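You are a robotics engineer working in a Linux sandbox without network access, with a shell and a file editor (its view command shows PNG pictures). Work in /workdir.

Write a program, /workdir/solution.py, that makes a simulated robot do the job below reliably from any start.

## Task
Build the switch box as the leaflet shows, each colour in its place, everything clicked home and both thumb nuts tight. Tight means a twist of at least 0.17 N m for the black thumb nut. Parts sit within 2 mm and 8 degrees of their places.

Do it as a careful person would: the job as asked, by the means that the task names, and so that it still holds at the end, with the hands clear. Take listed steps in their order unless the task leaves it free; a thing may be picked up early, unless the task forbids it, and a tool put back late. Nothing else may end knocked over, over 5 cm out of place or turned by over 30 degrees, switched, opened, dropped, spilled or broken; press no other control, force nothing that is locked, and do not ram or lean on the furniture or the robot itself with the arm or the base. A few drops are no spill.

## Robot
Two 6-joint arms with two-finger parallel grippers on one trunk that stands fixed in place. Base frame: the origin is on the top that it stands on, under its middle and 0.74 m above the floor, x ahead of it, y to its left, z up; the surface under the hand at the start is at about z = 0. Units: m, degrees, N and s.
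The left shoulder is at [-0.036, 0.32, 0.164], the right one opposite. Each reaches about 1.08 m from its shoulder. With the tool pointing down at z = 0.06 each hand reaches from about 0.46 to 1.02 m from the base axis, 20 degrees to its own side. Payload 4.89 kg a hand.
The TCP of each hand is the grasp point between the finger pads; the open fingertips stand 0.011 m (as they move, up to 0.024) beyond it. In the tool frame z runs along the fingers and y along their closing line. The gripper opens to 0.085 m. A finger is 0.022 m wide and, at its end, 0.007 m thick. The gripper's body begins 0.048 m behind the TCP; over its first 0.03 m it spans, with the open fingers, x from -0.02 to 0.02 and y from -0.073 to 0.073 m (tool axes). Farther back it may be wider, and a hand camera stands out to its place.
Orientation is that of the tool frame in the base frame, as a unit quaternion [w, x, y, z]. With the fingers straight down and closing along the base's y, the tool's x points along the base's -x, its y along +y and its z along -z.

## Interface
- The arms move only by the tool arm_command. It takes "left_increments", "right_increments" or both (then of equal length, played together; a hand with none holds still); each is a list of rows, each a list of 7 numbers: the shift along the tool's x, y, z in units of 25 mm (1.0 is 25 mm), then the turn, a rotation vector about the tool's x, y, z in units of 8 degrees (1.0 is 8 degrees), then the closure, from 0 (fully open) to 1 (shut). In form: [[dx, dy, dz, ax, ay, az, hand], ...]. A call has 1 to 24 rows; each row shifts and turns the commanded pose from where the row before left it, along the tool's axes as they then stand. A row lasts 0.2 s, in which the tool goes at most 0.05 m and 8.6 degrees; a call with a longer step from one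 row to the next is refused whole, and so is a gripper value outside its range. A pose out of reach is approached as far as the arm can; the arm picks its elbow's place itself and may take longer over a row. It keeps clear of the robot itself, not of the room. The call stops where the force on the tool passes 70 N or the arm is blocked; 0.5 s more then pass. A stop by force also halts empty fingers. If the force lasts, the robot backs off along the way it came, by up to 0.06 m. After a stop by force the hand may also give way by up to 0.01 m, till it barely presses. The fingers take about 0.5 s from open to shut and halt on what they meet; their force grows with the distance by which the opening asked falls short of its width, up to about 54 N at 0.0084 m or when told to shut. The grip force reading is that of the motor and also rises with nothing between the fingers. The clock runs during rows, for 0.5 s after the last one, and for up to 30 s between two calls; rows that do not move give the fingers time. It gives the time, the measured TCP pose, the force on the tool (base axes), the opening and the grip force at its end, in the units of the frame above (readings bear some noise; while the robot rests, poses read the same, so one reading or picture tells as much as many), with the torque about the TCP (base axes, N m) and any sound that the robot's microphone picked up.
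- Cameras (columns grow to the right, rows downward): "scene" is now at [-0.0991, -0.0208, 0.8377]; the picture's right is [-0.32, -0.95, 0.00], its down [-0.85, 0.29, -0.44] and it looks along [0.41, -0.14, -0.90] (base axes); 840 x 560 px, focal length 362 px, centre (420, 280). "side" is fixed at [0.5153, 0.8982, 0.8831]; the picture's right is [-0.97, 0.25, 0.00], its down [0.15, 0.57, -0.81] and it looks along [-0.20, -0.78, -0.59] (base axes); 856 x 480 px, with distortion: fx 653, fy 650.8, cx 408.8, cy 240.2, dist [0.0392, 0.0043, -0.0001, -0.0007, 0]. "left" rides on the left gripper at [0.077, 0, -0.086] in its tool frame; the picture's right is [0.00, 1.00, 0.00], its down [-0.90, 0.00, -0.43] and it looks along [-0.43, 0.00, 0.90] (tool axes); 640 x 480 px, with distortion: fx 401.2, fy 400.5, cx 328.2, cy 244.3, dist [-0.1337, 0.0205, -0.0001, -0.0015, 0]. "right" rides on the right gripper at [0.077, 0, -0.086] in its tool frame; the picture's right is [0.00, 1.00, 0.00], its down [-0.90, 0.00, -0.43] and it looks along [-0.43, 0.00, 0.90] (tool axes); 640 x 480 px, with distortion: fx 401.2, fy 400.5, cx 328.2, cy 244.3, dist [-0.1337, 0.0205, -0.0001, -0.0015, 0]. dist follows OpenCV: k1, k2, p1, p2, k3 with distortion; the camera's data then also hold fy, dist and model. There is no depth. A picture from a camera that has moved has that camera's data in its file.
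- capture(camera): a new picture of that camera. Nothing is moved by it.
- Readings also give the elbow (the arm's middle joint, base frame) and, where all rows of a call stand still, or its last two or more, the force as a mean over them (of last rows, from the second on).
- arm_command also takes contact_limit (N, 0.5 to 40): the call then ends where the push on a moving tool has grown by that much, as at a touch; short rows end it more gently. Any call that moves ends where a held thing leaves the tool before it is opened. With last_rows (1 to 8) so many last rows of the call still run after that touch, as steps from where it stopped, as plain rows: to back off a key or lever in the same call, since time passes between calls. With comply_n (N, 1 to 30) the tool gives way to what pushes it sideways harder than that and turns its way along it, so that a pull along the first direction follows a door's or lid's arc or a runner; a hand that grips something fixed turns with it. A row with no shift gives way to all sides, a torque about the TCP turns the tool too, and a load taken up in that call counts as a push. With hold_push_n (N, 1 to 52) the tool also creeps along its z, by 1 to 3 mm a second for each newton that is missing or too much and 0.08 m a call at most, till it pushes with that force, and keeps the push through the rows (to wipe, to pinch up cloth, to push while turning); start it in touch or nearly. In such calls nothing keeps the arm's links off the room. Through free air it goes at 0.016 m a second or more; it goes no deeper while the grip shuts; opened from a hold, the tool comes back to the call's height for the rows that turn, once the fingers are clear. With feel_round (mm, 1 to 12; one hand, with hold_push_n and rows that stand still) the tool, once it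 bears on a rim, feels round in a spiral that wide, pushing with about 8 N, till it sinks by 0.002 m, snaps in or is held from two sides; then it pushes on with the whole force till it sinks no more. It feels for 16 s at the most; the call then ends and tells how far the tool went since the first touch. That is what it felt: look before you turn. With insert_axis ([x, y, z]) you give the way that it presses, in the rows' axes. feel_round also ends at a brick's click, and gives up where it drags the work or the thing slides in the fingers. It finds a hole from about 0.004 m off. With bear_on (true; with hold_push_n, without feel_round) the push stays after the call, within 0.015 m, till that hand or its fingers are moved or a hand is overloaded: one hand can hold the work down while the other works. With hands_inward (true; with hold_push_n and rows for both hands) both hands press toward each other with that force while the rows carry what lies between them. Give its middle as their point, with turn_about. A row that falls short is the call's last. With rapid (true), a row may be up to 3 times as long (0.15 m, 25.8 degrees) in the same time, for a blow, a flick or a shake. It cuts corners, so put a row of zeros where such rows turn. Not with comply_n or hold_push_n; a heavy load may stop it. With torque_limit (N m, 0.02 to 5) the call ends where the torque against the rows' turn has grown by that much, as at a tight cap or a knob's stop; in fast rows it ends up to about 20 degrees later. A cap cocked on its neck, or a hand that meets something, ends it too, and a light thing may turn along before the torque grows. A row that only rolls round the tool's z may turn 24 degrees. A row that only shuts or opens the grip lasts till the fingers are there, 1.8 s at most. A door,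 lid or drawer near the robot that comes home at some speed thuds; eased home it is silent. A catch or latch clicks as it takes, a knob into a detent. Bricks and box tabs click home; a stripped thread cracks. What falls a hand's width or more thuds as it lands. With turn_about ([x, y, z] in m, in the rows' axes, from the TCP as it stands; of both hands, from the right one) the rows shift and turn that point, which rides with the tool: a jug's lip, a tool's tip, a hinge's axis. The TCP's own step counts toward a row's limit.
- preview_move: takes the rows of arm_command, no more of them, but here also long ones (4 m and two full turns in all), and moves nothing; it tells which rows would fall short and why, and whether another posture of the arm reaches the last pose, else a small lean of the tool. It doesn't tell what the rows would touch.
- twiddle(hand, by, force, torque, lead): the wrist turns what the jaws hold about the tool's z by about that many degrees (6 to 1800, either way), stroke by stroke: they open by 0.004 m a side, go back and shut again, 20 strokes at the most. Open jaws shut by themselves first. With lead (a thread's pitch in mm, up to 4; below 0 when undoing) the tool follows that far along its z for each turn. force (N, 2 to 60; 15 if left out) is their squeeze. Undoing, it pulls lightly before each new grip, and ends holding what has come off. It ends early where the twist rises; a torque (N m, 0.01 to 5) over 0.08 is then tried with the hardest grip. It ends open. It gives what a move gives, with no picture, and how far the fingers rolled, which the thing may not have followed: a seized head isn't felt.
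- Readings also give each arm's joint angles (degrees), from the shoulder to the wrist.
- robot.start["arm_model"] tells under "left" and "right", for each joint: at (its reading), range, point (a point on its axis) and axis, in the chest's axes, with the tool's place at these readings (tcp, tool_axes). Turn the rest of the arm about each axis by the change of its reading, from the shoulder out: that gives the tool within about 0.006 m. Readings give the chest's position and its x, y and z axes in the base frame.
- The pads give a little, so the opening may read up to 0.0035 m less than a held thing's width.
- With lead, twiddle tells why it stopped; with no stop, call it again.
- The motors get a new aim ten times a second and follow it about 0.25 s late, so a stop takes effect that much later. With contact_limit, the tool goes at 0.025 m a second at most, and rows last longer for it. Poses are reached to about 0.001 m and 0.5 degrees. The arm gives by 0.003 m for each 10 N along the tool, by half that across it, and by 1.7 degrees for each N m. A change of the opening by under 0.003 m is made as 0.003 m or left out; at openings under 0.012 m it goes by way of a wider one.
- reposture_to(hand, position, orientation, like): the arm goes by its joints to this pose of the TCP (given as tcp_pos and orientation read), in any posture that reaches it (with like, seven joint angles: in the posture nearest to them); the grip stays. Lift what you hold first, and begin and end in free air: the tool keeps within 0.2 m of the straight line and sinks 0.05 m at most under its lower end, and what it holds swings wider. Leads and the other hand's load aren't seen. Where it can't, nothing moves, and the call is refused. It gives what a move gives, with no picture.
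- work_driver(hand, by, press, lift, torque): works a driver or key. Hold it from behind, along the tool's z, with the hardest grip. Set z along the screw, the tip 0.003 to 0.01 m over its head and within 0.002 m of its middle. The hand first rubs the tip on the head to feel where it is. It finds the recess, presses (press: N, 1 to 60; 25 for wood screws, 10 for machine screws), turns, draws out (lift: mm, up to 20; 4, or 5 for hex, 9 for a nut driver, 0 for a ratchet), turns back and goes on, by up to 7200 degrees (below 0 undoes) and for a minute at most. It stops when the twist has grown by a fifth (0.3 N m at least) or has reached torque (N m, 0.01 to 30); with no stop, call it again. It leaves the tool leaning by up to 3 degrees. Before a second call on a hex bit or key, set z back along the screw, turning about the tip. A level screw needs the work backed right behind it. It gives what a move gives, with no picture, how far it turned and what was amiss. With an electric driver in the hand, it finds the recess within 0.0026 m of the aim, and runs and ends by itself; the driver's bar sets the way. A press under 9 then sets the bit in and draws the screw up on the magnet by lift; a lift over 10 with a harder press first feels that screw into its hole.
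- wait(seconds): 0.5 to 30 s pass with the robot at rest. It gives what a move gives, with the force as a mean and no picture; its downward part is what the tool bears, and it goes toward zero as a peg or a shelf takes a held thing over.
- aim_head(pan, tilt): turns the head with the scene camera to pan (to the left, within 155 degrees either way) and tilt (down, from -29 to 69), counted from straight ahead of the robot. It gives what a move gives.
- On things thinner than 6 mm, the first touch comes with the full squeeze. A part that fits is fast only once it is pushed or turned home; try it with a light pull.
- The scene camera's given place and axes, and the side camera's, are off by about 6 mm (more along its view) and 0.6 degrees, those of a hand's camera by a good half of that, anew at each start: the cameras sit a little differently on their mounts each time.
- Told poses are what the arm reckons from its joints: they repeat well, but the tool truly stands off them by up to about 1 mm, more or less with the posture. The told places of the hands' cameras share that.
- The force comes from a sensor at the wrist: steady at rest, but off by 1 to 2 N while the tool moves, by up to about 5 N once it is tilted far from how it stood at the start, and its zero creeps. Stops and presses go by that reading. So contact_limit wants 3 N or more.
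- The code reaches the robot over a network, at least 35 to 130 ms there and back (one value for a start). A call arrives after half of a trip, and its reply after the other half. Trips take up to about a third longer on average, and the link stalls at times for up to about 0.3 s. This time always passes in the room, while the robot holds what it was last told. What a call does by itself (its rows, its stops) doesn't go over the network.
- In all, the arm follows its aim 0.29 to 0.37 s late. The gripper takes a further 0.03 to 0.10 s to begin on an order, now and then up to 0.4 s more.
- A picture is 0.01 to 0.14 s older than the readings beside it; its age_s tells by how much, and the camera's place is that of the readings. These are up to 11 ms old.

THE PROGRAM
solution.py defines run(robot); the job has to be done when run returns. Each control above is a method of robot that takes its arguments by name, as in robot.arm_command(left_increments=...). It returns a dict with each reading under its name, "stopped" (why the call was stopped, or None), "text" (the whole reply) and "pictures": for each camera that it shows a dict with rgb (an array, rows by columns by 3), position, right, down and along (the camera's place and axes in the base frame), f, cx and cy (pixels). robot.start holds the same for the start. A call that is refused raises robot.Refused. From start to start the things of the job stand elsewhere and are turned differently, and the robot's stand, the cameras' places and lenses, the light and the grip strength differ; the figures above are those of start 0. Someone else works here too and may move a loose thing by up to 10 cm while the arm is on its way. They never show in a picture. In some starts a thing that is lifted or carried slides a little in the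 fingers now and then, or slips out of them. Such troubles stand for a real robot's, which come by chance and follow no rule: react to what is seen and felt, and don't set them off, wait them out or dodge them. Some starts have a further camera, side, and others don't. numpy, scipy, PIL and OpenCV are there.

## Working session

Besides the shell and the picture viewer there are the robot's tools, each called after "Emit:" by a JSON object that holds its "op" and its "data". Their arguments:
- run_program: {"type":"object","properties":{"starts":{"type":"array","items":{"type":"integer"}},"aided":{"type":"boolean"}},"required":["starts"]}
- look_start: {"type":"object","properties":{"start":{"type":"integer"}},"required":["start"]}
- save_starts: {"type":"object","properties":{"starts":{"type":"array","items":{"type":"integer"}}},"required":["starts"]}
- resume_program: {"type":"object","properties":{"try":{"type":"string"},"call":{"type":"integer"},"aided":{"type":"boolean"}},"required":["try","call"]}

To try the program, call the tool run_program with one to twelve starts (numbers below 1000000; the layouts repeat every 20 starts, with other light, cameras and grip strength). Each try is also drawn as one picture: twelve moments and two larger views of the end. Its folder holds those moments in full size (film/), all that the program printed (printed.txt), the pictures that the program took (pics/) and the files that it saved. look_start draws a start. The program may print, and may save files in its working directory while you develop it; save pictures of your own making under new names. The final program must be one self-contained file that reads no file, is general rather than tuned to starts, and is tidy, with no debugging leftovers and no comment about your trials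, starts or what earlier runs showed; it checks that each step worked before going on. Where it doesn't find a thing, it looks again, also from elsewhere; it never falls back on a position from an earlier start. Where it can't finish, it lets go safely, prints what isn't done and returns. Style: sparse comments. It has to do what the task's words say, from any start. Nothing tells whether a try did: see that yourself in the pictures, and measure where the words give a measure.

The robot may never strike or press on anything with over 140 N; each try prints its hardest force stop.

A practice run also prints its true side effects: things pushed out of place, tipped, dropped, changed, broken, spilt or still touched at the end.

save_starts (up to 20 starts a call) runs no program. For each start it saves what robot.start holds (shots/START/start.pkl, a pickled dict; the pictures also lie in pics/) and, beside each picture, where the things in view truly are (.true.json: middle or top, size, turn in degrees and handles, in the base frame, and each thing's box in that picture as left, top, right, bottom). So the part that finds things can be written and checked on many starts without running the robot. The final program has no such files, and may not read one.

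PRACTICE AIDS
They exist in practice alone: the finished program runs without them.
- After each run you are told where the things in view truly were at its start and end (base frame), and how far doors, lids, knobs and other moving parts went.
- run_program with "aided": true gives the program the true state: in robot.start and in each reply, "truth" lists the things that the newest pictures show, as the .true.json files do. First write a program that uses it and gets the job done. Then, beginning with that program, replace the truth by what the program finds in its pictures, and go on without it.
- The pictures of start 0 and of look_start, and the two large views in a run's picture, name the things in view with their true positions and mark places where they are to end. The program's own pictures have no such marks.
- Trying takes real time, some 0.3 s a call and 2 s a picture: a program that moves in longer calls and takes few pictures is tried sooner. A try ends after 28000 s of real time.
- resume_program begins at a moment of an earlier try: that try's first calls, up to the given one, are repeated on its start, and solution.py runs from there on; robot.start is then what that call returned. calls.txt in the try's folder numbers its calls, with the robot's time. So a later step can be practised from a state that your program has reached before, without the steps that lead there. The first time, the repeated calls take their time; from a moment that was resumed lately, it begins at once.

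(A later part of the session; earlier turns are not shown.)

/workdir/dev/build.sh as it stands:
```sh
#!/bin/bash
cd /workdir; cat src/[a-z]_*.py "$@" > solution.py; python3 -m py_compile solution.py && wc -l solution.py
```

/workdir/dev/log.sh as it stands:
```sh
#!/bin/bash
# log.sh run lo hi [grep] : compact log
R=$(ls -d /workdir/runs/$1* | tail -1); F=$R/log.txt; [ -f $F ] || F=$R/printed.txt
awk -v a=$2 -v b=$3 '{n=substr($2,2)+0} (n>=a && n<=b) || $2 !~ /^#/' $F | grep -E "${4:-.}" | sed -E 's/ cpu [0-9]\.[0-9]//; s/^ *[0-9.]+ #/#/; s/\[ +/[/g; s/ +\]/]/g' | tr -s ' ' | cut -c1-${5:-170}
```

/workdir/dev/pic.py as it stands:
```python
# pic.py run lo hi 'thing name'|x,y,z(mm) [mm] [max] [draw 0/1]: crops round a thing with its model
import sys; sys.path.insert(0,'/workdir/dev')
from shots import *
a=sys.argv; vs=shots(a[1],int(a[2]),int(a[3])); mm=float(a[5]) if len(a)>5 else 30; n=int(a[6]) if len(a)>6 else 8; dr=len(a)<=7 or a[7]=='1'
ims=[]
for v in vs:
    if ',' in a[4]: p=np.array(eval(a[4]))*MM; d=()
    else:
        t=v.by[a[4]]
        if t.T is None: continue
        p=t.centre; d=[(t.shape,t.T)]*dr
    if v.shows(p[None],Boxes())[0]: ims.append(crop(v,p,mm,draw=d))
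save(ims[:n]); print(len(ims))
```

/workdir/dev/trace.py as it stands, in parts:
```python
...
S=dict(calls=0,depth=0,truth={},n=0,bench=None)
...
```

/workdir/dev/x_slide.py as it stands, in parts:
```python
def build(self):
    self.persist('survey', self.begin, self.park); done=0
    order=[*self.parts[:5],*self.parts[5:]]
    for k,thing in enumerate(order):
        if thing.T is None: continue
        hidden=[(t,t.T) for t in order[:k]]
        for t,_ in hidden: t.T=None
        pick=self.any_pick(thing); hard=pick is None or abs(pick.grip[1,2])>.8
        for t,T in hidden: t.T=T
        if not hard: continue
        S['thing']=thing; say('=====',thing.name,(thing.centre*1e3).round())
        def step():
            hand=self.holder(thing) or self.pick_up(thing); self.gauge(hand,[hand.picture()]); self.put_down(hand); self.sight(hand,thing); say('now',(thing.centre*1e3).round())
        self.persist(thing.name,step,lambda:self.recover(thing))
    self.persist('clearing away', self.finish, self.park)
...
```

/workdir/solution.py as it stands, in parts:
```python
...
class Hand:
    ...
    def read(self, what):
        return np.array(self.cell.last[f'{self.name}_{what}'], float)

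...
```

```bash
cd /workdir; python3 - <<'E'
s=open('dev/x_slide.py').read()
s=s.replace("        if thing.T is None: continue\n","        if thing.T is None: continue\n        S['thing']=thing\n")
open('dev/x_slide.py','w').write(s)
E
dev/build.sh dev/trace.py dev/x_slide.py; python3 -c "import ast;ast.parse(open('solution.py').read())"; cat src/g_bench.py
```

```text
2280 solution.py


# ---------------------------------------------------------------- looking

SURVEY = {'left': [(0.42, 0.12), (0.47, 0.4), (0.22, 0.25), (0.15, 0.05), (0.33, -0.05), (0.14, -0.17), (0.3, -0.27)],
          'right': [(0.15, -0.62), (0.35, -0.6), (0.53, -0.42), (0.27, -0.45), (0.13, -0.27), (0.32, -0.22), (0.52, -0.17)]}
SHIFTED = (6, 6, 1, 0.3, 0.3, 3)
RING = np.array([turn(Z, a) @ X for a in range(0, 360, 30)] + [0 * X])


class Bench(Cell):
    """The things of the job and where they are."""

    def __init__(self, robot):
        super().__init__(robot)
        self.chassis, self.cover, self.tray = Thing('chassis', CHASSIS), Thing('cover', COVER, seat=(0, 0, PLATE)), Thing('tray', TRAY)
        self.chassis.placed = True
        self.parts = make_parts()
        self.things = [self.chassis, self.cover, self.tray, *self.parts]
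        self.mat = None

    @property
    def base(self):
        """What the next part goes onto."""
        return self.cover if self.cover.placed else self.chassis

    def set_base(self, T):
        box = T @ inv(self.base.seat)
        for thing in self.things:
            if thing.placed or thing.entered:
                thing.T = box @ thing.seat

    def home(self, thing):
        return self.chassis.T @ thing.seat

    def stands(self):
        return [t for t in (self.tray, self.chassis, self.cover) if t.T is not None and t.grip is None]

    def look(self, hand, points, distance, ways=None, costs=0.0, opening=None, then=(), beside=()):
        """A picture of the points from the handiest of many viewpoints, from above unless ways are given.

        Then are the poses that this hand takes next; beside those that the other one takes meanwhile.
        """
        if ways is None:
            ways = unit(Z + self.random.normal(size=(600, 3)) * self.random.uniform(0.02, 0.3, (600, 1)))
            costs = 4 * slant(ways, Z)
        sight = hand.mount[:3, :3] @ unit([0, -0.2, 1])
        R = axes(self.random.normal(size=ways.shape), -ways) @ axes(Y, sight).T
        eyes = points.mean(0) + distance * ways
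        T = frame(R, eyes - R @ hand.mount[:3, 3])
        q = hand.linkage.inverse(T)
        costs = costs + effort(q, hand.linkage.inverse(then[0]) if len(then) else hand.joints)
        order = np.argsort(costs)[:np.isfinite(costs).sum()]
        width = hand.width if opening is None else opening
        body, room, good = hand.body() + gripper(width), self.obstacles(), []
        stills = [hand.other.linkage.inverse(pose) for pose in beside]
        if not stills:
            ends = hand.linkage.inverse(np.array([T[order[0]], *then])) if len(order) else hand.joints[None]
            stills = [max(PARKED[::4], key=lambda still: self.mutual_gap(hand, ends, body, still, hand.other.body()).sum())]
        for first in range(0, len(order), 60):
            some = order[first:first + 60]
            gap = self.free(hand, q[some], body, room)
            for still in stills:
                gap = np.minimum(gap, self.mutual_gap(hand, q[some], body, still, hand.other.body()))
            good += list(some[gap > 0.003])
            if len(good) >= 25:
                break
        tall = room[room.c[:, 2] + room.reach()[:, 2] > points[:, 2].max() + 0.005]
        good = sorted(good[:25], key=lambda k: costs[k] + 300 * (hand.screens(q[k], width) + tall).hide(eyes[k], points).mean())
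        for k in good[:3]:
            loads = [h.load for h in self.hands]
            try:
                self.travel(hand, T[k], opening, then, 1, together=len(beside) > 0)
                return hand.picture()
            except Trouble:
                if loads != [h.load for h in self.hands]:
                    raise
        return None

    def overlook(self, spot, distance=0.4):
        """A wide picture of a spot, by an empty hand if one gets there."""
        for hand in sorted(self.hands, key=lambda h: (h.load is not None, abs(norm(spot[:2] - h.linkage.base[:2]) - 0.5))):
            self.step_aside(hand.other, hand.joints[None], hand.body(), (0.15, 0.05))
            if view := self.look(hand, spot * [1, 1, 0] + 0.1 * RING, distance, opening=None if hand.load else 0.085):
                return view
        raise Trouble('no view')

    def survey(self):
        """Pictures of the whole bench."""
        views = []
        for hand in self.hands:
            clear = np.array([[10, 0, 100, 100, 90, 0], [60, 30, 70, 100, 90, 0]], float)
            if hand.other.joints[0] > -40:
                self.step_aside(hand.other, clear, hand.body(), (0.2, 0.1, 0.0))
            own = [self.look(hand, np.array([x, y, 0]) + 0.12 * RING, 0.42, opening=None if hand.load else opening)
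                   for (x, y), opening in zip(SURVEY[hand.name], itertools.cycle((0.085, 0.05, 0.085, 0.02)))]
            own = [view for view in own if view]
            if hand.mat is None:
                hand.calibrate(own[:5])
            for view in own:
                view.T, view.mat = view.tool @ hand.mount, hand.mat
            views += own
        return views

    def find_stands(self, views):
        installed = self.clutter(*[t for t in self.things if not t.placed or t is self.base or t is self.chassis])
        searches = [(self.chassis, 0.008, range(0, 180, 5), 0.7), (self.cover, DECK * MM, range(0, 180, 5), 0.7),
                    (self.tray, FOAM * MM, range(0, 180, 6), 0.3)]
        for thing, height, yaws, left in searches[self.cover.placed:]:
            if thing.grip is None:
                merit, T = find_large(thing.shape, views, height, yaws, high=(0.7, left), z=thing.placed * thing.seat[2, 3], clutter=installed)
                if merit > 0.3 and thing is self.base:
                    self.set_base(T)
                elif merit > 0.3:
                    thing.T = T

    def furnish(self, views):
        """Boxes for the wall, the leaflet and whatever else stands at the back; also where the mat is."""
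        self.mat = Chart(views, (0, -0.8), (0.8, 0.7), 0.005, 0.0)
        merit, sheet = find_large(LEAFLET, views, 0, range(-12, 13, 3), (0.35, -0.5), pattern=Shape([('grey', block(0, 60, -210, 210, 0, 1))]))
        if merit < 0.25:
            return
        points = self.mat.points
        clear = ndimage.binary_opening(self.mat.clear > 0.4, np.ones((3, 3)))
        wall = np.percentile((clear * points[..., 0]).max(0), 90) / MM
        known = (abs(apply(inv(sheet), points)[..., 1]) < 0.22) | (floor(self.stands(), points, 0.02) > 0)
        taken = ndimage.binary_opening(~clear & ~known, np.ones((9, 9))) & (points[..., 0] > 0.52)
        fronts = np.where(taken, points[..., 0], 1).min(0) / MM
        rows = [[fronts[k:k + 4].min() - 5, 1000, y - 5, y + 20, 0, 140] for k in range(0, len(fronts), 4) for y in [points[0, k, 1] / MM]]
        rows = [row for row in rows if row[0] < wall] + [[wall, 1000, -1500, 1500, 0, 1500], [400, 1000, 550, 1500, 0, 280],
                                                         [400, 1000, -1500, -800, 0, 280], [0, 400, 470, 1500, 0, 35]]
        slope = frame(turn(Y, np.degrees(np.arctan2(149, 257))))
        self.furniture = (Boxes.spans(rows) + Boxes.spans([-2, 120, -214, 214, 0, 300]).at(sheet @ slope)
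                          + Boxes.spans([145, 300, -214, 214, 0, 260]).at(sheet))

    def trim_furniture(self, thing):
        """The furniture reaches no farther forward than a thing that lies against it."""
        depth = -thing.shape.boxes.at(thing.T).gaps(self.furniture).min()
        if 0 < depth < 0.012:
            self.furniture.c[abs(self.furniture.c[:, 1] - thing.centre[1]) < self.furniture.reach()[:, 1] + 0.06, 0] += depth

    def discount(self, view):
        """Mark the edges of the tray and the box in a picture, so that they do not pass for those of a part."""
        view.trust, trust = None, np.ones(view.rgb.shape[:2], np.float32)
        for stand in self.stands():
            T, share = fit([(view, stand.shape, np.eye(4), view.screens)], stand.T, (2, 2, 1, 0.2, 0.2, 1), 6, reaches=(2, 1))
            for x, y in 16 * view.project(apply(T, outline(view, stand.shape, T, view.screens)[0])) if share > 0.5 else ():
                cv2.circle(trust, (int(x), int(y)), 32, 0.25, cv2.FILLED, shift=4)
        view.trust = trust

    def spot_parts(self, parts, views, low, high, pitch, least=0.0, aloft=False):
        """Search an area for these parts; each takes its best candidate that no better one has claimed."""
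        for view in views:
            self.discount(view)
        stands = [t for t in self.stands() if aloft or t is self.tray]
        chart = Chart(views, low, high, pitch, lambda p: floor(stands, p, 0.004) + 0.01)
        cells = np.moveaxis((chart.points[..., :2] - self.mat.low) / self.mat.pitch, -1, 0)
        where = ndimage.map_coordinates(cv2.blur(self.mat.clear, (13, 13)), cells, order=0) > 0.3
        where |= floor(self.stands(), chart.points, 0.01) > 0
        where &= floor([t for t in self.stands() if t not in stands], chart.points, 0.002) == 0
        found, by_shape = [], {}
        for part in parts:
            if part.shape not in by_shape:
                count = 8 if part.kind in ('nut', 'relay', 'meter') else 5
                by_shape[part.shape] = candidates(part, views, chart, stands, where, count, least)
            found += [(merit * part.credit(T), T, part) for merit, T in by_shape[part.shape]]
        taken, spotted = self.clutter(*parts, self.tray), {}
        for merit, T, part in sorted(found, key=lambda f: -f[0]):
            boxes = part.shape.boxes.at(T)
            if part not in spotted and boxes.gaps(taken).min() > -0.0035:
                spotted[part] = merit, T
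                taken += boxes
        return spotted

    def take_stock(self, thorough=False):
        """Look over the whole bench and find all that is still loose."""
        views = self.survey()
        self.find_stands(views)
        if self.chassis.T is None or self.cover.T is None:
            raise Trouble('the chassis or the cover is not in sight')
        if self.mat is None:
            self.furnish(views)
        loose = [part for part in self.parts if not (part.placed or part.entered) and part.grip is None]
        spotted = self.spot_parts(loose, views, (0, -0.72), (0.68, 0.46), 0.002, 0.0 if thorough else 0.9, thorough)
        for part in loose:
            merit, T = spotted.get(part, (0, None))
            part.T = T if merit > (0.03 if thorough else 0.12) else None

    def locate(self, thing, views, reach, least):
        """Find a thing within reach of where it was; tells whether it is there."""
        low, high = thing.centre[:2] - reach, thing.centre[:2] + reach
        if thing is self.cover:
            merit, T = find_large(COVER, views, DECK * MM, range(0, 180, 5), low - 0.15, high + 0.15)
        else:
            merit, T = self.spot_parts([thing], views, low, high, 0.001 if reach < 0.06 else 0.0015, aloft=True).get(thing, (0, None))
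            home, clutter = self.home(thing), self.clutter(thing, self.tray)
            seated = [moved(home, up * MM * Z) for up in (1, 4, 8) if norm((home[:3, 3] - thing.centre)[:2]) < reach]
            again = [refine(views, thing.shape, guess, LOOSE, clutter) for guess in (thing.T, *seated)]
            merit, T = max([(merit, T)] + [(0.9 * rating * thing.credit(pose), pose) for rating, pose in again], key=lambda f: f[0])
        if merit > least:
            thing.T = T
        return merit > least

    def sight(self, hand, thing, then=(), earlier=()):
        """A close picture in which a thing is found again, or None."""
        view = self.look(hand, thing.centre + thing.shape.radius * RING, 0.2 + 0.8 * thing.shape.radius, opening=0.085, then=then)
        least = 0.3 if self.setbacks < 3 else 0.2
        if not (view and (self.locate(thing, [view, *earlier], 0.03, least) or self.locate(thing, [view], 0.13, least))):
            return None
        if thing.kind == 'meter' and reads_upright([view], thing.T) < 0:
            thing.T = thing.T @ frame(turn(Z, 180))
        self.trim_furniture(thing)
        return view

    def search(self, thing):
        """Look for a thing that is not where it was, first from above that place and then everywhere."""
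        if thing.T is not None:
            view = self.overlook(thing.centre)
            if self.tray.T is not None and norm(thing.centre - self.tray.centre) < 0.15:
                merit, T = find_large(TRAY, [view], FOAM * MM, range(0, 180, 6), self.tray.centre[:2] - 0.25, self.tray.centre[:2] + 0.25)
                self.tray.T = T if merit > 0.5 else self.tray.T
            T, share = self.register(view, SHIFTED)
            if share > 0.55 and norm(thing.centre - self.base.centre) < 0.2:
                self.set_base(T)
            if self.locate(thing, [view], 0.16, 0.04) and self.sight(view.hand, thing):
                return
        self.take_stock(thorough=True)
        if thing.T is None:
            raise Trouble('it is not in sight')

    def register(self, view, spread=(2, 2, 1.5, 0.3, 0.3, 1)):
        """The pose of the base as this picture has it, and the share of its edges met."""
        screens = view.screens + self.clutter(self.chassis, self.base, *[p for p in self.parts[:5] if self.cover.placed])
        screens = sum((hand.body().at(hand.pose)[len(gripper(0)):] for hand in self.hands), screens)
        wide = int(2 + spread[0] / norm(view.eye - self.base.centre))
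        return fit([(view, self.base.shape, np.eye(4), screens)], self.base.T, spread, wide)

    def track(self, view):
        """Keep up with the box, which slides a little under each push and may have been moved."""
        T, share = self.register(view, SHIFTED)
        if share < 0.45:
            views = [view, self.overlook(self.base.centre)]
            self.find_stands(views)
            raise Trouble('the box is not where it was')
        self.set_base(T)
```

Emit:
{"op": "run_program", "data": {"starts": [10,11,12,14,16,5,18]}}

```text
start 10: the program ran to its end; ended at 96 s after 54 calls; force stops 0; side effects: none; picture: runs/035_start10/film.png
truly, at the start (base frame, m): steel chassis middle [0.399, 0.019, 0.036], turned -96.0 degrees; grey cover middle [0.199, 0.184, 0.028], turned 154.0 degrees; brown blade fuse middle [0.257, -0.078, 0.002], turned 108.0 degrees; red blade fuse middle [0.328, 0.019, 0.002], turned 24.0 degrees; blue blade fuse middle [0.093, -0.151, 0.002], turned -88.0 degrees; yellow blade fuse middle [0.306, -0.375, 0.002], turned -136.0 degrees; plug-in relay middle [0.212, -0.422, 0.008], turned 148.0 degrees; black thumb nut middle [0.209, -0.346, 0.008], turned 135.0 degrees; black thumb nut middle [0.402, -0.201, 0.008], turned 82.0 degrees; panel voltmeter middle [0.417, -0.312, 0.011], turned 165.0 degrees; red rocker switch middle [0.433, -0.373, 0.007], turned 22.0 degrees; green rocker switch middle [0.473, -0.124, 0.007], turned 163.0 degrees; yellow rocker switch middle [0.141, -0.194, 0.007], turned 164.0 degrees; blue rocker switch middle [0.317, -0.092, 0.007], turned 124.0 degrees; red pilot lamp middle [0.516, -0.237, 0.006], turned -7.0 degrees; green pilot lamp middle [0.251, 0.064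, 0.006], turned -161.0 degrees
truly, at the end (base frame, m): steel chassis middle [0.399, 0.019, 0.036], turned -96.0 degrees; grey cover middle [0.199, 0.184, 0.028], turned 154.0 degrees; brown blade fuse middle [0.257, -0.078, 0.002], turned 108.0 degrees; red blade fuse middle [0.328, 0.019, 0.002], turned 24.0 degrees; blue blade fuse middle [0.093, -0.151, 0.002], turned -88.0 degrees; yellow blade fuse middle [0.306, -0.375, 0.002], turned -136.0 degrees; plug-in relay middle [0.212, -0.422, 0.008], turned 148.0 degrees; black thumb nut middle [0.209, -0.346, 0.008], turned 135.0 degrees; black thumb nut middle [0.402, -0.201, 0.008], turned 82.0 degrees; panel voltmeter middle [0.417, -0.312, 0.011], turned 165.0 degrees; red rocker switch middle [0.433, -0.373, 0.007], turned 22.0 degrees; green rocker switch middle [0.473, -0.124, 0.007], turned 163.0 degrees; yellow rocker switch middle [0.141, -0.194, 0.007], turned 164.0 degrees; blue rocker switch middle [0.317, -0.092, 0.007], turned 124.0 degrees; red pilot lamp middle [0.516, -0.237, 0.006], turned -7.0 degrees; green pilot lamp middle [0.251, 0.064, 0.006], turned -161.0 degrees

start 11: the program ran to its end; ended at 172 s after 74 calls; force stops 0; side effects: none; picture: runs/035_start11/film.png
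truly, at the start (base frame, m): steel chassis middle [0.34, 0.168, 0.036], turned 130.0 degrees; grey cover middle [0.362, 0.423, 0.028], turned 7.0 degrees; brown blade fuse middle [0.219, -0.412, 0.002], turned -66.0 degrees; red blade fuse middle [0.21, -0.329, 0.002], turned -72.0 degrees; blue blade fuse middle [0.335, -0.085, 0.002], turned -73.0 degrees; yellow blade fuse middle [0.266, -0.037, 0.002], turned -159.0 degrees; plug-in relay middle [0.463, -0.023, 0.008], turned -70.0 degrees; black thumb nut middle [0.374, 0.016, 0.008], turned 1.0 degrees; black thumb nut middle [0.266, -0.372, 0.008], turned 82.0 degrees; panel voltmeter middle [0.304, -0.277, 0.024], turned 129.0 degrees; red rocker switch middle [0.169, 0.147, 0.007], turned 160.0 degrees; green rocker switch middle [0.196, -0.027, 0.007], turned 68.0 degrees; yellow rocker switch middle [0.295, 0.01, 0.007], turned 160.0 degrees; blue rocker switch middle [0.47, -0.332, 0.007], turned 165.0 degrees; red pilot lamp middle [0.162, -0.246, 0.006], turned 65.0 degrees; green pilot lamp middle [0.451, -0.197, 0.006], turned -74.0 degrees
truly, at the end (base frame, m): steel chassis middle [0.34, 0.168, 0.036], turned 130.0 degrees; grey cover middle [0.362, 0.423, 0.028], turned 7.0 degrees; brown blade fuse middle [0.221, 0.046, 0.002], turned -52.0 degrees; red blade fuse middle [0.21, -0.329, 0.002], turned -72.0 degrees; blue blade fuse middle [0.335, -0.085, 0.002], turned -73.0 degrees; yellow blade fuse middle [0.266, -0.037, 0.002], turned -159.0 degrees; plug-in relay middle [0.463, -0.023, 0.008], turned -70.0 degrees; black thumb nut middle [0.374, 0.016, 0.008], turned 1.0 degrees; black thumb nut middle [0.266, -0.372, 0.008], turned 82.0 degrees; panel voltmeter middle [0.304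, -0.277, 0.024], turned 129.0 degrees; red rocker switch middle [0.169, 0.147, 0.007], turned 160.0 degrees; green rocker switch middle [0.196, -0.027, 0.007], turned 68.0 degrees; yellow rocker switch middle [0.295, 0.01, 0.007], turned 160.0 degrees; blue rocker switch middle [0.47, -0.332, 0.007], turned 165.0 degrees; red pilot lamp middle [0.162, -0.246, 0.006], turned 65.0 degrees; green pilot lamp middle [0.451, -0.197, 0.006], turned -74.0 degrees

start 12: the program ran to its end; ended at 148 s after 77 calls; force stops 0; side effects: none; picture: runs/035_start12/film.png
truly, at the start (base frame, m): steel chassis middle [0.187, 0.163, 0.036], turned -166.0 degrees; grey cover middle [0.382, 0.392, 0.028], turned -94.0 degrees; brown blade fuse middle [0.114, -0.04, 0.002], turned -20.0 degrees; red blade fuse middle [0.439, -0.124, 0.002], turned 117.0 degrees; blue blade fuse middle [0.445, 0.188, 0.002], turned -55.0 degrees; yellow blade fuse middle [0.435, -0.075, 0.002], turned 29.0 degrees; plug-in relay middle [0.418, 0.005, 0.008], turned 27.0 degrees; black thumb nut middle [0.259, -0.304, 0.008], turned -92.0 degrees; black thumb nut middle [0.202, -0.097, 0.008], turned 102.0 degrees; panel voltmeter middle [0.36, -0.137, 0.024], turned -105.0 degrees; red rocker switch middle [0.151, -0.132, 0.007], turned -94.0 degrees; green rocker switch middle [0.477, -0.195, 0.007], turned -46.0 degrees; yellow rocker switch middle [0.517, -0.258, 0.007], turned -80.0 degrees; blue rocker switch middle [0.35, 0.099, 0.007], turned 85.0 degrees; red pilot lamp middle [0.181, -0.233, 0.006], turned 110.0 degrees; green pilot lamp middle [0.478, -0.244, 0.006], turned -108.0 degrees
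truly, at the end (base frame, m): steel chassis middle [0.187, 0.163, 0.036], turned -166.0 degrees; grey cover middle [0.382, 0.392, 0.028], turned -94.0 degrees; brown blade fuse middle [0.114, -0.04, 0.002], turned -20.0 degrees; red blade fuse middle [0.439, -0.124, 0.002], turned 117.0 degrees; blue blade fuse middle [0.445, 0.188, 0.002], turned -55.0 degrees; yellow blade fuse middle [0.435, -0.075, 0.002], turned 29.0 degrees; plug-in relay middle [0.418, 0.005, 0.008], turned 27.0 degrees; black thumb nut middle [0.259, -0.304, 0.008], turned -92.0 degrees; black thumb nut middle [0.202, -0.097, 0.008], turned 102.0 degrees; panel voltmeter middle [0.36, -0.137, 0.024], turned -105.0 degrees; red rocker switch middle [0.151, -0.132, 0.007], turned -94.0 degrees; green rocker switch middle [0.477, -0.195, 0.007], turned -46.0 degrees; yellow rocker switch middle [0.267, 0.045, 0.007], turned -165.0 degrees; blue rocker switch middle [0.35, 0.099, 0.007], turned 85.0 degrees; red pilot lamp middle [0.181, -0.233, 0.006], turned 110.0 degrees; green pilot lamp middle [0.478, -0.244, 0.006], turned -108.0 degrees
blue lamp: no room to put it down

start 14: the program ran to its end; ended at 332 s after 169 calls; force stops 0; side effects: none; picture: runs/035_start14/film.png
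truly, at the start (base frame, m): steel chassis middle [0.305, 0.14, 0.036], turned -90.0 degrees; grey cover middle [0.419, 0.279, 0.028], turned -70.0 degrees; brown blade fuse middle [0.446, 0.12, 0.002], turned -12.0 degrees; red blade fuse middle [0.202, 0.201, 0.002], turned -5.0 degrees; yellow blade fuse middle [0.402, -0.089, 0.002], turned 131.0 degrees; plug-in relay middle [0.333, -0.016, 0.008], turned -94.0 degrees; black thumb nut middle [0.199, -0.16, 0.008], turned -56.0 degrees; black thumb nut middle [0.219, 0.015, 0.008], turned 175.0 degrees; panel voltmeter middle [0.446, -0.03, 0.011], turned -78.0 degrees; red rocker switch middle [0.142, -0.075, 0.007], turned -5.0 degrees; green rocker switch middle [0.215, -0.109, 0.007], turned 102.0 degrees; yellow rocker switch middle [0.4, 0.067, 0.007], turned -135.0 degrees; blue rocker switch middle [0.397, 0.023, 0.007], turned 7.0 degrees; red pilot lamp middle [0.371, 0.122, 0.006], turned -172.0 degrees; green pilot lamp middle [0.293, -0.016, 0.006], turned 27.0 degrees; yellow pilot lamp middle [0.453, -0.136, 0.006], turned 117.0 degrees
truly, at the end (base frame, m): steel chassis middle [0.305, 0.14, 0.036], turned -90.0 degrees; grey cover middle [0.419, 0.279, 0.028], turned -70.0 degrees; brown blade fuse middle [0.446, 0.12, 0.002], turned -12.0 degrees; red blade fuse middle [0.202, 0.201, 0.002], turned -5.0 degrees; blue blade fuse middle [0.149, -0.288, 0.002], turned -76.0 degrees; yellow blade fuse middle [0.156, -0.01, 0.002], turned 38.0 degrees; plug-in relay middle [0.115, 0.077, 0.008], turned -109.0 degrees; black thumb nut middle [0.199, -0.16, 0.008], turned -56.0 degrees; black thumb nut middle [0.219, 0.015, 0.008], turned 175.0 degrees; panel voltmeter middle [0.484,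 -0.015, 0.011], turned -89.0 degrees; red rocker switch middle [0.142, -0.075, 0.007], turned -5.0 degrees; green rocker switch middle [0.215, -0.109, 0.007], turned 102.0 degrees; yellow rocker switch middle [0.4, 0.067, 0.007], turned -135.0 degrees; blue rocker switch middle [0.397, 0.023, 0.007], turned 7.0 degrees; red pilot lamp middle [0.371, 0.122, 0.006], turned -172.0 degrees; green pilot lamp middle [0.294, -0.018, 0.006], turned -34.0 degrees
yellow fuse: it could not be sighted

start 16: the program ran to its end; ended at 109 s after 58 calls; force stops 0; side effects: none; picture: runs/035_start16/film.png
truly, at the start (base frame, m): steel chassis middle [0.305, 0.14, 0.036], turned -90.0 degrees; grey cover middle [0.273, 0.393, 0.028], turned 60.0 degrees; brown blade fuse middle [0.189, -0.263, 0.002], turned 119.0 degrees; red blade fuse middle [0.168, 0.151, 0.002], turned -165.0 degrees; blue blade fuse middle [0.524, -0.138, 0.002], turned -79.0 degrees; yellow blade fuse middle [0.187, 0.063, 0.002], turned 126.0 degrees; plug-in relay middle [0.456, -0.259, 0.008], turned -172.0 degrees; black thumb nut middle [0.277, -0.292, 0.008], turned 15.0 degrees; black thumb nut middle [0.356, -0.255, 0.008], turned 167.0 degrees; panel voltmeter middle [0.413, 0.011, 0.011], turned 166.0 degrees; red rocker switch middle [0.415, 0.203, 0.007], turned 54.0 degrees; green rocker switch middle [0.096, 0.005, 0.007], turned 89.0 degrees; yellow rocker switch middle [0.386, 0.067, 0.007], turned 30.0 degrees; blue rocker switch middle [0.244, 0.185, 0.007], turned -94.0 degrees; red pilot lamp middle [0.44, -0.096, 0.006], turned 113.0 degrees; green pilot lamp middle [0.181, -0.183, 0.006], turned -110.0 degrees
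truly, at the end (base frame, m): steel chassis middle [0.305, 0.14, 0.036], turned -90.0 degrees; grey cover middle [0.273, 0.393, 0.028], turned 60.0 degrees; brown blade fuse middle [0.189, -0.263, 0.002], turned 119.0 degrees; red blade fuse middle [0.168, 0.151, 0.002], turned -165.0 degrees; blue blade fuse middle [0.524, -0.138, 0.002], turned -79.0 degrees; yellow blade fuse middle [0.187, 0.063, 0.002], turned 126.0 degrees; plug-in relay middle [0.456, -0.259, 0.008], turned -172.0 degrees; black thumb nut middle [0.277, -0.292, 0.008], turned 15.0 degrees; black thumb nut middle [0.356, -0.255, 0.008], turned 167.0 degrees; panel voltmeter middle [0.413, 0.011, 0.011], turned 166.0 degrees; red rocker switch middle [0.415, 0.203, 0.007], turned 54.0 degrees; green rocker switch middle [0.175, -0.035, 0.007], turned 76.0 degrees; yellow rocker switch middle [0.386, 0.067, 0.007], turned 30.0 degrees; blue rocker switch middle [0.244, 0.185, 0.007], turned -94.0 degrees; red pilot lamp middle [0.44, -0.096, 0.006], turned 113.0 degrees; green pilot lamp middle [0.181, -0.183, 0.006], turned -110.0 degrees

start 5: the program ran to its end; ended at 90 s after 54 calls; force stops 0; side effects: none; picture: runs/035_start5/film.png
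truly, at the start (base frame, m): steel chassis middle [0.402, 0.132, 0.036], turned -110.0 degrees; grey cover middle [0.254, 0.417, 0.028], turned -64.0 degrees; brown blade fuse middle [0.141, -0.152, 0.002], turned -168.0 degrees; red blade fuse middle [0.187, 0.14, 0.002], turned -72.0 degrees; blue blade fuse middle [0.443, -0.206, 0.002], turned 148.0 degrees; yellow blade fuse middle [0.107, -0.049, 0.002], turned -1.0 degrees; plug-in relay middle [0.097, 0.075, 0.008], turned 1.0 degrees; black thumb nut middle [0.308, -0.287, 0.008], turned 87.0 degrees; black thumb nut middle [0.287, -0.053, 0.021], turned 177.0 degrees; panel voltmeter middle [0.399, -0.038, 0.019], turned 5.0 degrees; red rocker switch middle [0.254, 0.112, 0.007], turned 114.0 degrees; green rocker switch middle [0.369, -0.295, 0.007], turned 80.0 degrees; yellow rocker switch middle [0.204, -0.329, 0.007], turned -94.0 degrees; blue rocker switch middle [0.164, -0.069, 0.007], turned 140.0 degrees; red pilot lamp middle [0.151, 0.088, 0.006], turned -131.0 degrees; green pilot lamp middle [0.505, -0.222, 0.006], turned 180.0 degrees
truly, at the end (base frame, m): steel chassis middle [0.402, 0.132, 0.036], turned -110.0 degrees; grey cover middle [0.254, 0.417, 0.028], turned -64.0 degrees; brown blade fuse middle [0.141, -0.152, 0.002], turned -168.0 degrees; red blade fuse middle [0.187, 0.14, 0.002], turned -72.0 degrees; blue blade fuse middle [0.443, -0.206, 0.002], turned 148.0 degrees; yellow blade fuse middle [0.107, -0.049, 0.002], turned -1.0 degrees; plug-in relay middle [0.097, 0.075, 0.008], turned 1.0 degrees; black thumb nut middle [0.308, -0.287, 0.008], turned 87.0 degrees; black thumb nut middle [0.287, -0.053, 0.021], turned 177.0 degrees; panel voltmeter middle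 [0.399, -0.038, 0.019], turned 5.0 degrees; red rocker switch middle [0.254, 0.112, 0.007], turned 114.0 degrees; green rocker switch middle [0.369, -0.295, 0.007], turned 80.0 degrees; yellow rocker switch middle [0.204, -0.329, 0.007], turned -94.0 degrees; blue rocker switch middle [0.164, -0.069, 0.007], turned 140.0 degrees; red pilot lamp middle [0.151, 0.088, 0.006], turned -131.0 degrees; green pilot lamp middle [0.505, -0.222, 0.006], turned 180.0 degrees

start 18: the program ran to its end; ended at 102 s after 55 calls; force stops 0; side effects: none; picture: runs/035_start18/film.png
truly, at the start (base frame, m): steel chassis middle [0.276, 0.29, 0.036], turned -40.0 degrees; grey cover middle [0.281, 0.493, 0.028], turned 23.0 degrees; brown blade fuse middle [0.255, 0.081, 0.002], turned 45.0 degrees; red blade fuse middle [0.177, -0.142, 0.002], turned 23.0 degrees; blue blade fuse middle [0.332, 0.047, 0.002], turned 130.0 degrees; yellow blade fuse middle [0.451, -0.076, 0.002], turned 155.0 degrees; plug-in relay middle [0.236, 0.153, 0.008], turned 108.0 degrees; black thumb nut middle [0.187, 0.009, 0.008], turned 163.0 degrees; black thumb nut middle [0.366, -0.012, 0.008], turned 172.0 degrees; panel voltmeter middle [0.321, -0.079, 0.024], turned 98.0 degrees; red rocker switch middle [0.155, -0.268, 0.007], turned 58.0 degrees; green rocker switch middle [0.239, -0.044, 0.01], turned -175.0 degrees; yellow rocker switch middle [0.442, -0.19, 0.007], turned -27.0 degrees; blue rocker switch middle [0.395, 0.032, 0.007], turned -113.0 degrees; red pilot lamp middle [0.298, -0.248, 0.006], turned 9.0 degrees; green pilot lamp middle [0.397, 0.143, 0.006], turned 57.0 degrees
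truly, at the end (base frame, m): steel chassis middle [0.276, 0.29, 0.036], turned -40.0 degrees; grey cover middle [0.281, 0.493, 0.028], turned 23.0 degrees; brown blade fuse middle [0.255, 0.081, 0.002], turned 45.0 degrees; red blade fuse middle [0.177, -0.142, 0.002], turned 23.0 degrees; blue blade fuse middle [0.332, 0.047, 0.002], turned 130.0 degrees; yellow blade fuse middle [0.451, -0.076, 0.002], turned 155.0 degrees; plug-in relay middle [0.236, 0.153, 0.008], turned 108.0 degrees; black thumb nut middle [0.187, 0.009, 0.008], turned 163.0 degrees; black thumb nut middle [0.366, -0.012, 0.008], turned 172.0 degrees; panel voltmeter middle [0.321, -0.079, 0.024], turned 98.0 degrees; red rocker switch middle [0.155, -0.268, 0.007], turned 58.0 degrees; green rocker switch middle [0.239, -0.044, 0.01], turned -175.0 degrees; yellow rocker switch middle [0.442, -0.19, 0.007], turned -27.0 degrees; blue rocker switch middle [0.395, 0.032, 0.007], turned -113.0 degrees; red pilot lamp middle [0.279, 0.03, 0.006], turned -51.0 degrees; green pilot lamp middle [0.397, 0.143, 0.006], turned 57.0 degrees
```

```bash
cd /workdir; for s in 10 11 12 14 16 5 18; do echo "--- $s"; dev/log.sh 035_start$s 0 999 'push from|moves|now|SETBACK|=====|TROUBLE|grasp|slide|pick_up|put_down' 230; done; cat tmp/fakes.txt
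```

```text
--- 10
#34 ===== blue lamp [400. -145. 6.]
#44 pick_up blue lamp -> right
#50 put_down right -> None
#52 now [250. -6. 6.]
--- 11
#34 ===== brown fuse [219. -411. 2.]
#39 push from [219. -413. 2.] by [-21. -21. 0.] tilt 0
#48 slide brown fuse left -> None
#48 moves [0 0 -1][0 -1 1]! [0 0 2][0 0 0] [-29 -28 1][0 -1 0] [-26 -26 4][-1 0 0]
#63 pick_up brown fuse -> right cpu 20.0
#70 put_down right -> None
#72 now [221. 45. 2.]
--- 12
#34 ===== yellow rocker [516. -259. 7.]
#48 pick_up yellow rocker -> left
#54 put_down left -> None
#56 now [266. 46. 7.]
#56 ===== blue lamp [400. -145. 6.]
#66 pick_up blue lamp -> left
#67 put_down left TROUBLE no room to put it down
#73 put_down left -> None
#75 now [189. 4. 6.]
--- 14
#34 ===== yellow fuse [402. -89. 2.]
#37 push from [401. -89. 2.] by [8. 29. 0.] tilt 0
#44 slide yellow fuse left -> None
#44 moves [-1 0 -1][1 0 2]! [-1 0 1][0 0 0] [10 39 0][0 -1 0] [9 36 4][0 0 1]
#47 push from [405. -57. 2.] by [15. -26. 0.] tilt 0
#54 slide yellow fuse left -> None
#54 moves [0 0 -1][0 -1 1]! [0 0 1][0 0 0] [9 -15 3][0 -2 4]! [7 -12 4][0 0 0]
#57 push from [405. -57. 2.] by [16. -58. 0.] tilt 0
#65 slide yellow fuse left -> None
#65 moves [0 0 -1][0 0 1]! [0 0 1][0 0 1] [3 -11 3][1 -1 3]! [2 -8 6][0 0 0]
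#68 push from [406. -57. 2.] by [45. 78. 0.] tilt 15
#76 slide yellow fuse left -> None
#76 moves [1 0 -1][0 -1 0]! [1 0 1][-1 0 0] [51 88 1][0 0 0] [50 85 4][0 0 -1]
#78 push from [411. -41. 2.] by [0. 30. 0.] tilt 0
#86 slide yellow fuse left -> None
#86 moves [0 0 -1][0 0 0]! [0 0 1][0 0 0] [1 39 0][0 0 0] [1 36 4][1 0 1]
#93 push from [413. -15. 2.] by [45. 78. 0.] tilt 0
#101 slide yellow fuse right -> None
#101 moves [0 1 -1][1 0 1]! [0 1 1][0 0 0] [50 87 1][0 0 1] [49 85 4][0 1 0]
#104 pick_up yellow fuse TROUBLE it could not be sighted
#121 pick_up yellow fuse -> left
#128 put_down left -> None
#130 now [156. -10. 2.]
#130 ===== relay [333. -16. 8.]
#133 push from [333. -16. 2.] by [-58. 16. 0.] tilt 0
#140 slide relay left -> None
#140 moves [-1 0 14][1 0 2]! [-1 0 16][1 0 1] [-42 12 18][-2 1 4]! [-39 10 18][0 0 0]
#143 push from [322. -14. 8.] by [30. -0. 0.] tilt 30
#149 slide relay left -> None
#149 moves [-4 0 5][2 0 2] [0 1 0][2 0 1] [40 1 2][-3 1 7] [38 1 2][2 0 0]
#159 pick_up relay -> left cpu 16.4
#165 put_down left -> None
#167 now [114. 77. 7.]
--- 16
#34 ===== green rocker [96. 5. 7.]
#48 pick_up green rocker -> right
#54 put_down right -> None
#56 now [175. -35. 7.]
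--- 5
#34 ===== yellow lamp [263. -21. 6.]
#44 pick_up yellow lamp -> right
#50 put_down right -> None
#52 now [294. 5. 6.]
--- 18
#34 ===== red lamp [299. -248. 6.]
#44 pick_up red lamp -> right
#51 put_down right -> None
#53 now [279. 30. 6.]
17 clock 710 shots 142 cpu 134 | r0.H l0.H r0.H r0.H l0.H r0 l0 l15.h.PUT.l0 r1 l0.H r0 l0.H r0.H l30.H r0.H l0.H r0.H
13 clock 924 shots 154 cpu 150 | l0.H.noviewS l45.h.PUT.l0.H.noviewS r15.h.PUT.r0.H l0.h.PUT.l0.H l0.H.noviewS r0 AF.l0 r0 r0 r0.H l0.H l0.H r0.H r15.H r15.h.PUT.r0.H l0.H l0.H
   UNREACHABLE right [ 0.25 -0.61  0.02]
   UNREACHABLE right [ 0.25 -0.61  0.02]
0 clock 781 shots 148 cpu 77 | l0.H r30.h.PUT.r0.H l0.H r0.H r0.H r0 r0 l0 r15.h.PUT.r0 r0.H r0.H l0.H l0.H r0.H r0.H r0.H r15.H
3 clock 737 shots 142 cpu 75 | r0.H l0.H l0.H l0.H l0.H r0 l0 l0 r0 r0.H r0.H l0.H l0.H r15.H l0.H l0.H r0.H
8 clock 762 shots 153 cpu 145 | l0.H r0.H r0.H r0.H r0.H r0 r27 r0 r0 r0n.h.PUT.r0.H l0.H l15.H r0.H r0.H TROUBLE green lamp it could not be sighted[ 0.09 -0.05  0.01] r0.h.PUT.r0.H l0.H
11 clock 769 shots 149 cpu 139 | r0.H l0.H r0.H PUSH30.r45.h.PUT.r0.H r0.H l0 l0 l0 l0 r0.H l1.H r0.H r0.H l0.H r0.H l0.H r45.h.PUT.r0.H
```

```bash
cd /workdir; dev/log.sh 035_start14 34 160 '' 200 | head -120; python3 dev/pic.py 035_start14 34 121 405,-50,2 70 12
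```

```text
#34 calibrate -> 0.856
#34 spot bfuse 0.61 rfuse 0.60 yfuse 0.59 bfuse 0.51 rrelay 0.47 fnut 0.63 snut 0.59 mmeter 0.57 rrocker 0.50 grocker 0.50 yrocker 0.40 brocker 0.43 rlamp 0.38 glamp 0.41 ylamp 0.40 blamp 0.36
#34 take_stock -> None cpu 17.1
#34 any_pick blue fuse -> pick left w18.2 o29.2 tilt0 p[6.4 0. 22.9]
#34 any_pick red fuse -> pick right w18.2 o29.2 tilt0 p[6.4 0. 22.9]
#34 any_pick yellow fuse -> None
#34 ===== yellow fuse [402. -89. 2.]
#34 any_pick yellow fuse -> None
#37 spot yfuse 0.71
#37 any_pick yellow fuse -> None
#37 push from [401. -89. 2.] by [8. 29. 0.] tilt 0
#44 slide yellow fuse left -> None
#44 moves [-1 0 -1][1 0 2]! [-1 0 1][0 0 0] [10 39 0][0 -1 0] [9 36 4][0 0 1]
#44 any_pick yellow fuse -> None
#47 spot yfuse 0.76
#47 any_pick yellow fuse -> None
#47 push from [405. -57. 2.] by [15. -26. 0.] tilt 0
#54 slide yellow fuse left -> None
#54 moves [0 0 -1][0 -1 1]! [0 0 1][0 0 0] [9 -15 3][0 -2 4]! [7 -12 4][0 0 0]
#54 any_pick yellow fuse -> pick left w18.2 o23.2 tilt0 p[1.8 0. 22.9]
#57 spot yfuse 0.59
#57 any_pick yellow fuse -> None
#57 push from [405. -57. 2.] by [16. -58. 0.] tilt 0
#65 slide yellow fuse left -> None
#65 moves [0 0 -1][0 0 1]! [0 0 1][0 0 1] [3 -11 3][1 -1 3]! [2 -8 6][0 0 0]
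#65 any_pick yellow fuse -> pick left w18.2 o23.2 tilt0 p[-6.4 -0. 22.9]
#68 spot yfuse 0.02
#68 locate yellow fuse -> False
#68 spot yfuse 0.55
#68 any_pick yellow fuse -> None
#68 push from [406. -57. 2.] by [45. 78. 0.] tilt 15
#76 slide yellow fuse left -> None
#76 moves [1 0 -1][0 -1 0]! [1 0 1][-1 0 0] [51 88 1][0 0 0] [50 85 4][0 0 -1]
#76 any_pick yellow fuse -> pick left w18.2 o29.2 tilt0 p[-6.4 -0. 22.9]
#78 spot yfuse 0.01
#78 locate yellow fuse -> False
#78 spot yfuse 0.53
#78 any_pick yellow fuse -> None
#78 push from [411. -41. 2.] by [0. 30. 0.] tilt 0
#86 slide yellow fuse left -> None
#86 moves [0 0 -1][0 0 0]! [0 0 1][0 0 0] [1 39 0][0 0 0] [1 36 4][1 0 1]
#86 any_pick yellow fuse -> pick left w18.2 o29.2 tilt0 p[6.4 0. 22.9]
#88 spot yfuse 0.80
#88 any_pick yellow fuse -> None
#93 spot yfuse 0.79
#93 any_pick yellow fuse -> None
#93 push from [413. -15. 2.] by [45. 78. 0.] tilt 0
#101 slide yellow fuse right -> None
#101 moves [0 1 -1][1 0 1]! [0 1 1][0 0 0] [50 87 1][0 0 1] [49 85 4][0 1 0]
#101 any_pick yellow fuse -> pick right w18.2 o29.2 tilt0 p[6.4 0. 22.9]
#104 spot yfuse 0.63
#104 pick_up yellow fuse TROUBLE it could not be sighted
#108 register 0.79 [-0.49 -0.3 -0.24 -0.21 0.01 -0.09]
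#108 spot yfuse 0.75
#110 spot yfuse 0.80
#110 search yellow fuse -> None
#110 recover yellow fuse -> None
#110 any_pick yellow fuse -> pick left w18.2 o29.2 tilt0 p[7.2 0. 22.9]
#112 spot yfuse 0.81
#112 any_pick yellow fuse -> pick left w18.2 o29.2 tilt0 p[-7.2 -0. 22.9]
#114 confirm True merit 0.81 0.63 change [0.1 -0. 0.1] at [461.3 63.3 2.2] low 0.1 up [1. 0. 0.05]
#121 lift 24.4 35.5:-4(-0,0) 75.6:-3(-1,-0)
#121 pick_up yellow fuse -> left
#122 gauge left 1 merit 0.50 change [-0.04 0.03 -0.37 0.02 -0.26 0.11] w 18.5
#128 put_down left -> None
#130 spot yfuse 0.78
#130 now [156. -10. 2.]
#130 any_pick brown fuse -> pick right w18.2 o29.2 tilt0 p[-7.2 -0. 22.9]
#130 any_pick relay -> None
#130 ===== relay [333. -16. 8.]
#130 any_pick relay -> None
#133 spot rrelay 0.61
#133 any_pick relay -> None
#133 push from [333. -16. 2.] by [-58. 16. 0.] tilt 0
#140 slide relay left -> None
#140 moves [-1 0 14][1 0 2]! [-1 0 16][1 0 1] [-42 12 18][-2 1 4]! [-39 10 18][0 0 0]
#140 any_pick relay -> pick left w22.4 o33.4 tilt0 p[18.4 0. 28.4]
#143 spot rrelay 0.00
#143 locate relay -> False
#143 spot rrelay 0.65
#143 any_pick relay -> None
#143 push from [322. -14. 8.] by [30. -0. 0.] tilt 30
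#149 slide relay left -> None
#149 moves [-4 0 5][2 0 2] [0 1 0][2 0 1] [40 1 2][-3 1 7] [38 1 2][2 0 0]
#149 any_pick relay -> pick left w22.4 o33.4 tilt0 p[13. 0. 29.2]
#151 spot rrelay 0.64
#151 any_pick relay -> pick left w32.0 o43.0 tilt0 p[0. 8.7 21.4]
#153 confirm True merit 0.64 0.55 change [0.7 -0.1 0.1] at [339.1 -15.3 7.7] low 0.0 up [0.01 1. 0.01]
#159 lift 28.9 40.8:-0(-1,0) 81.6:-1(-1,0)
#159 pick_up relay -> left cpu 16.4
#160 gauge left 1 merit 0.60 change [-1.6 0.23 1.72 -0.42 1.01 -0.35] w 32.6
11
```

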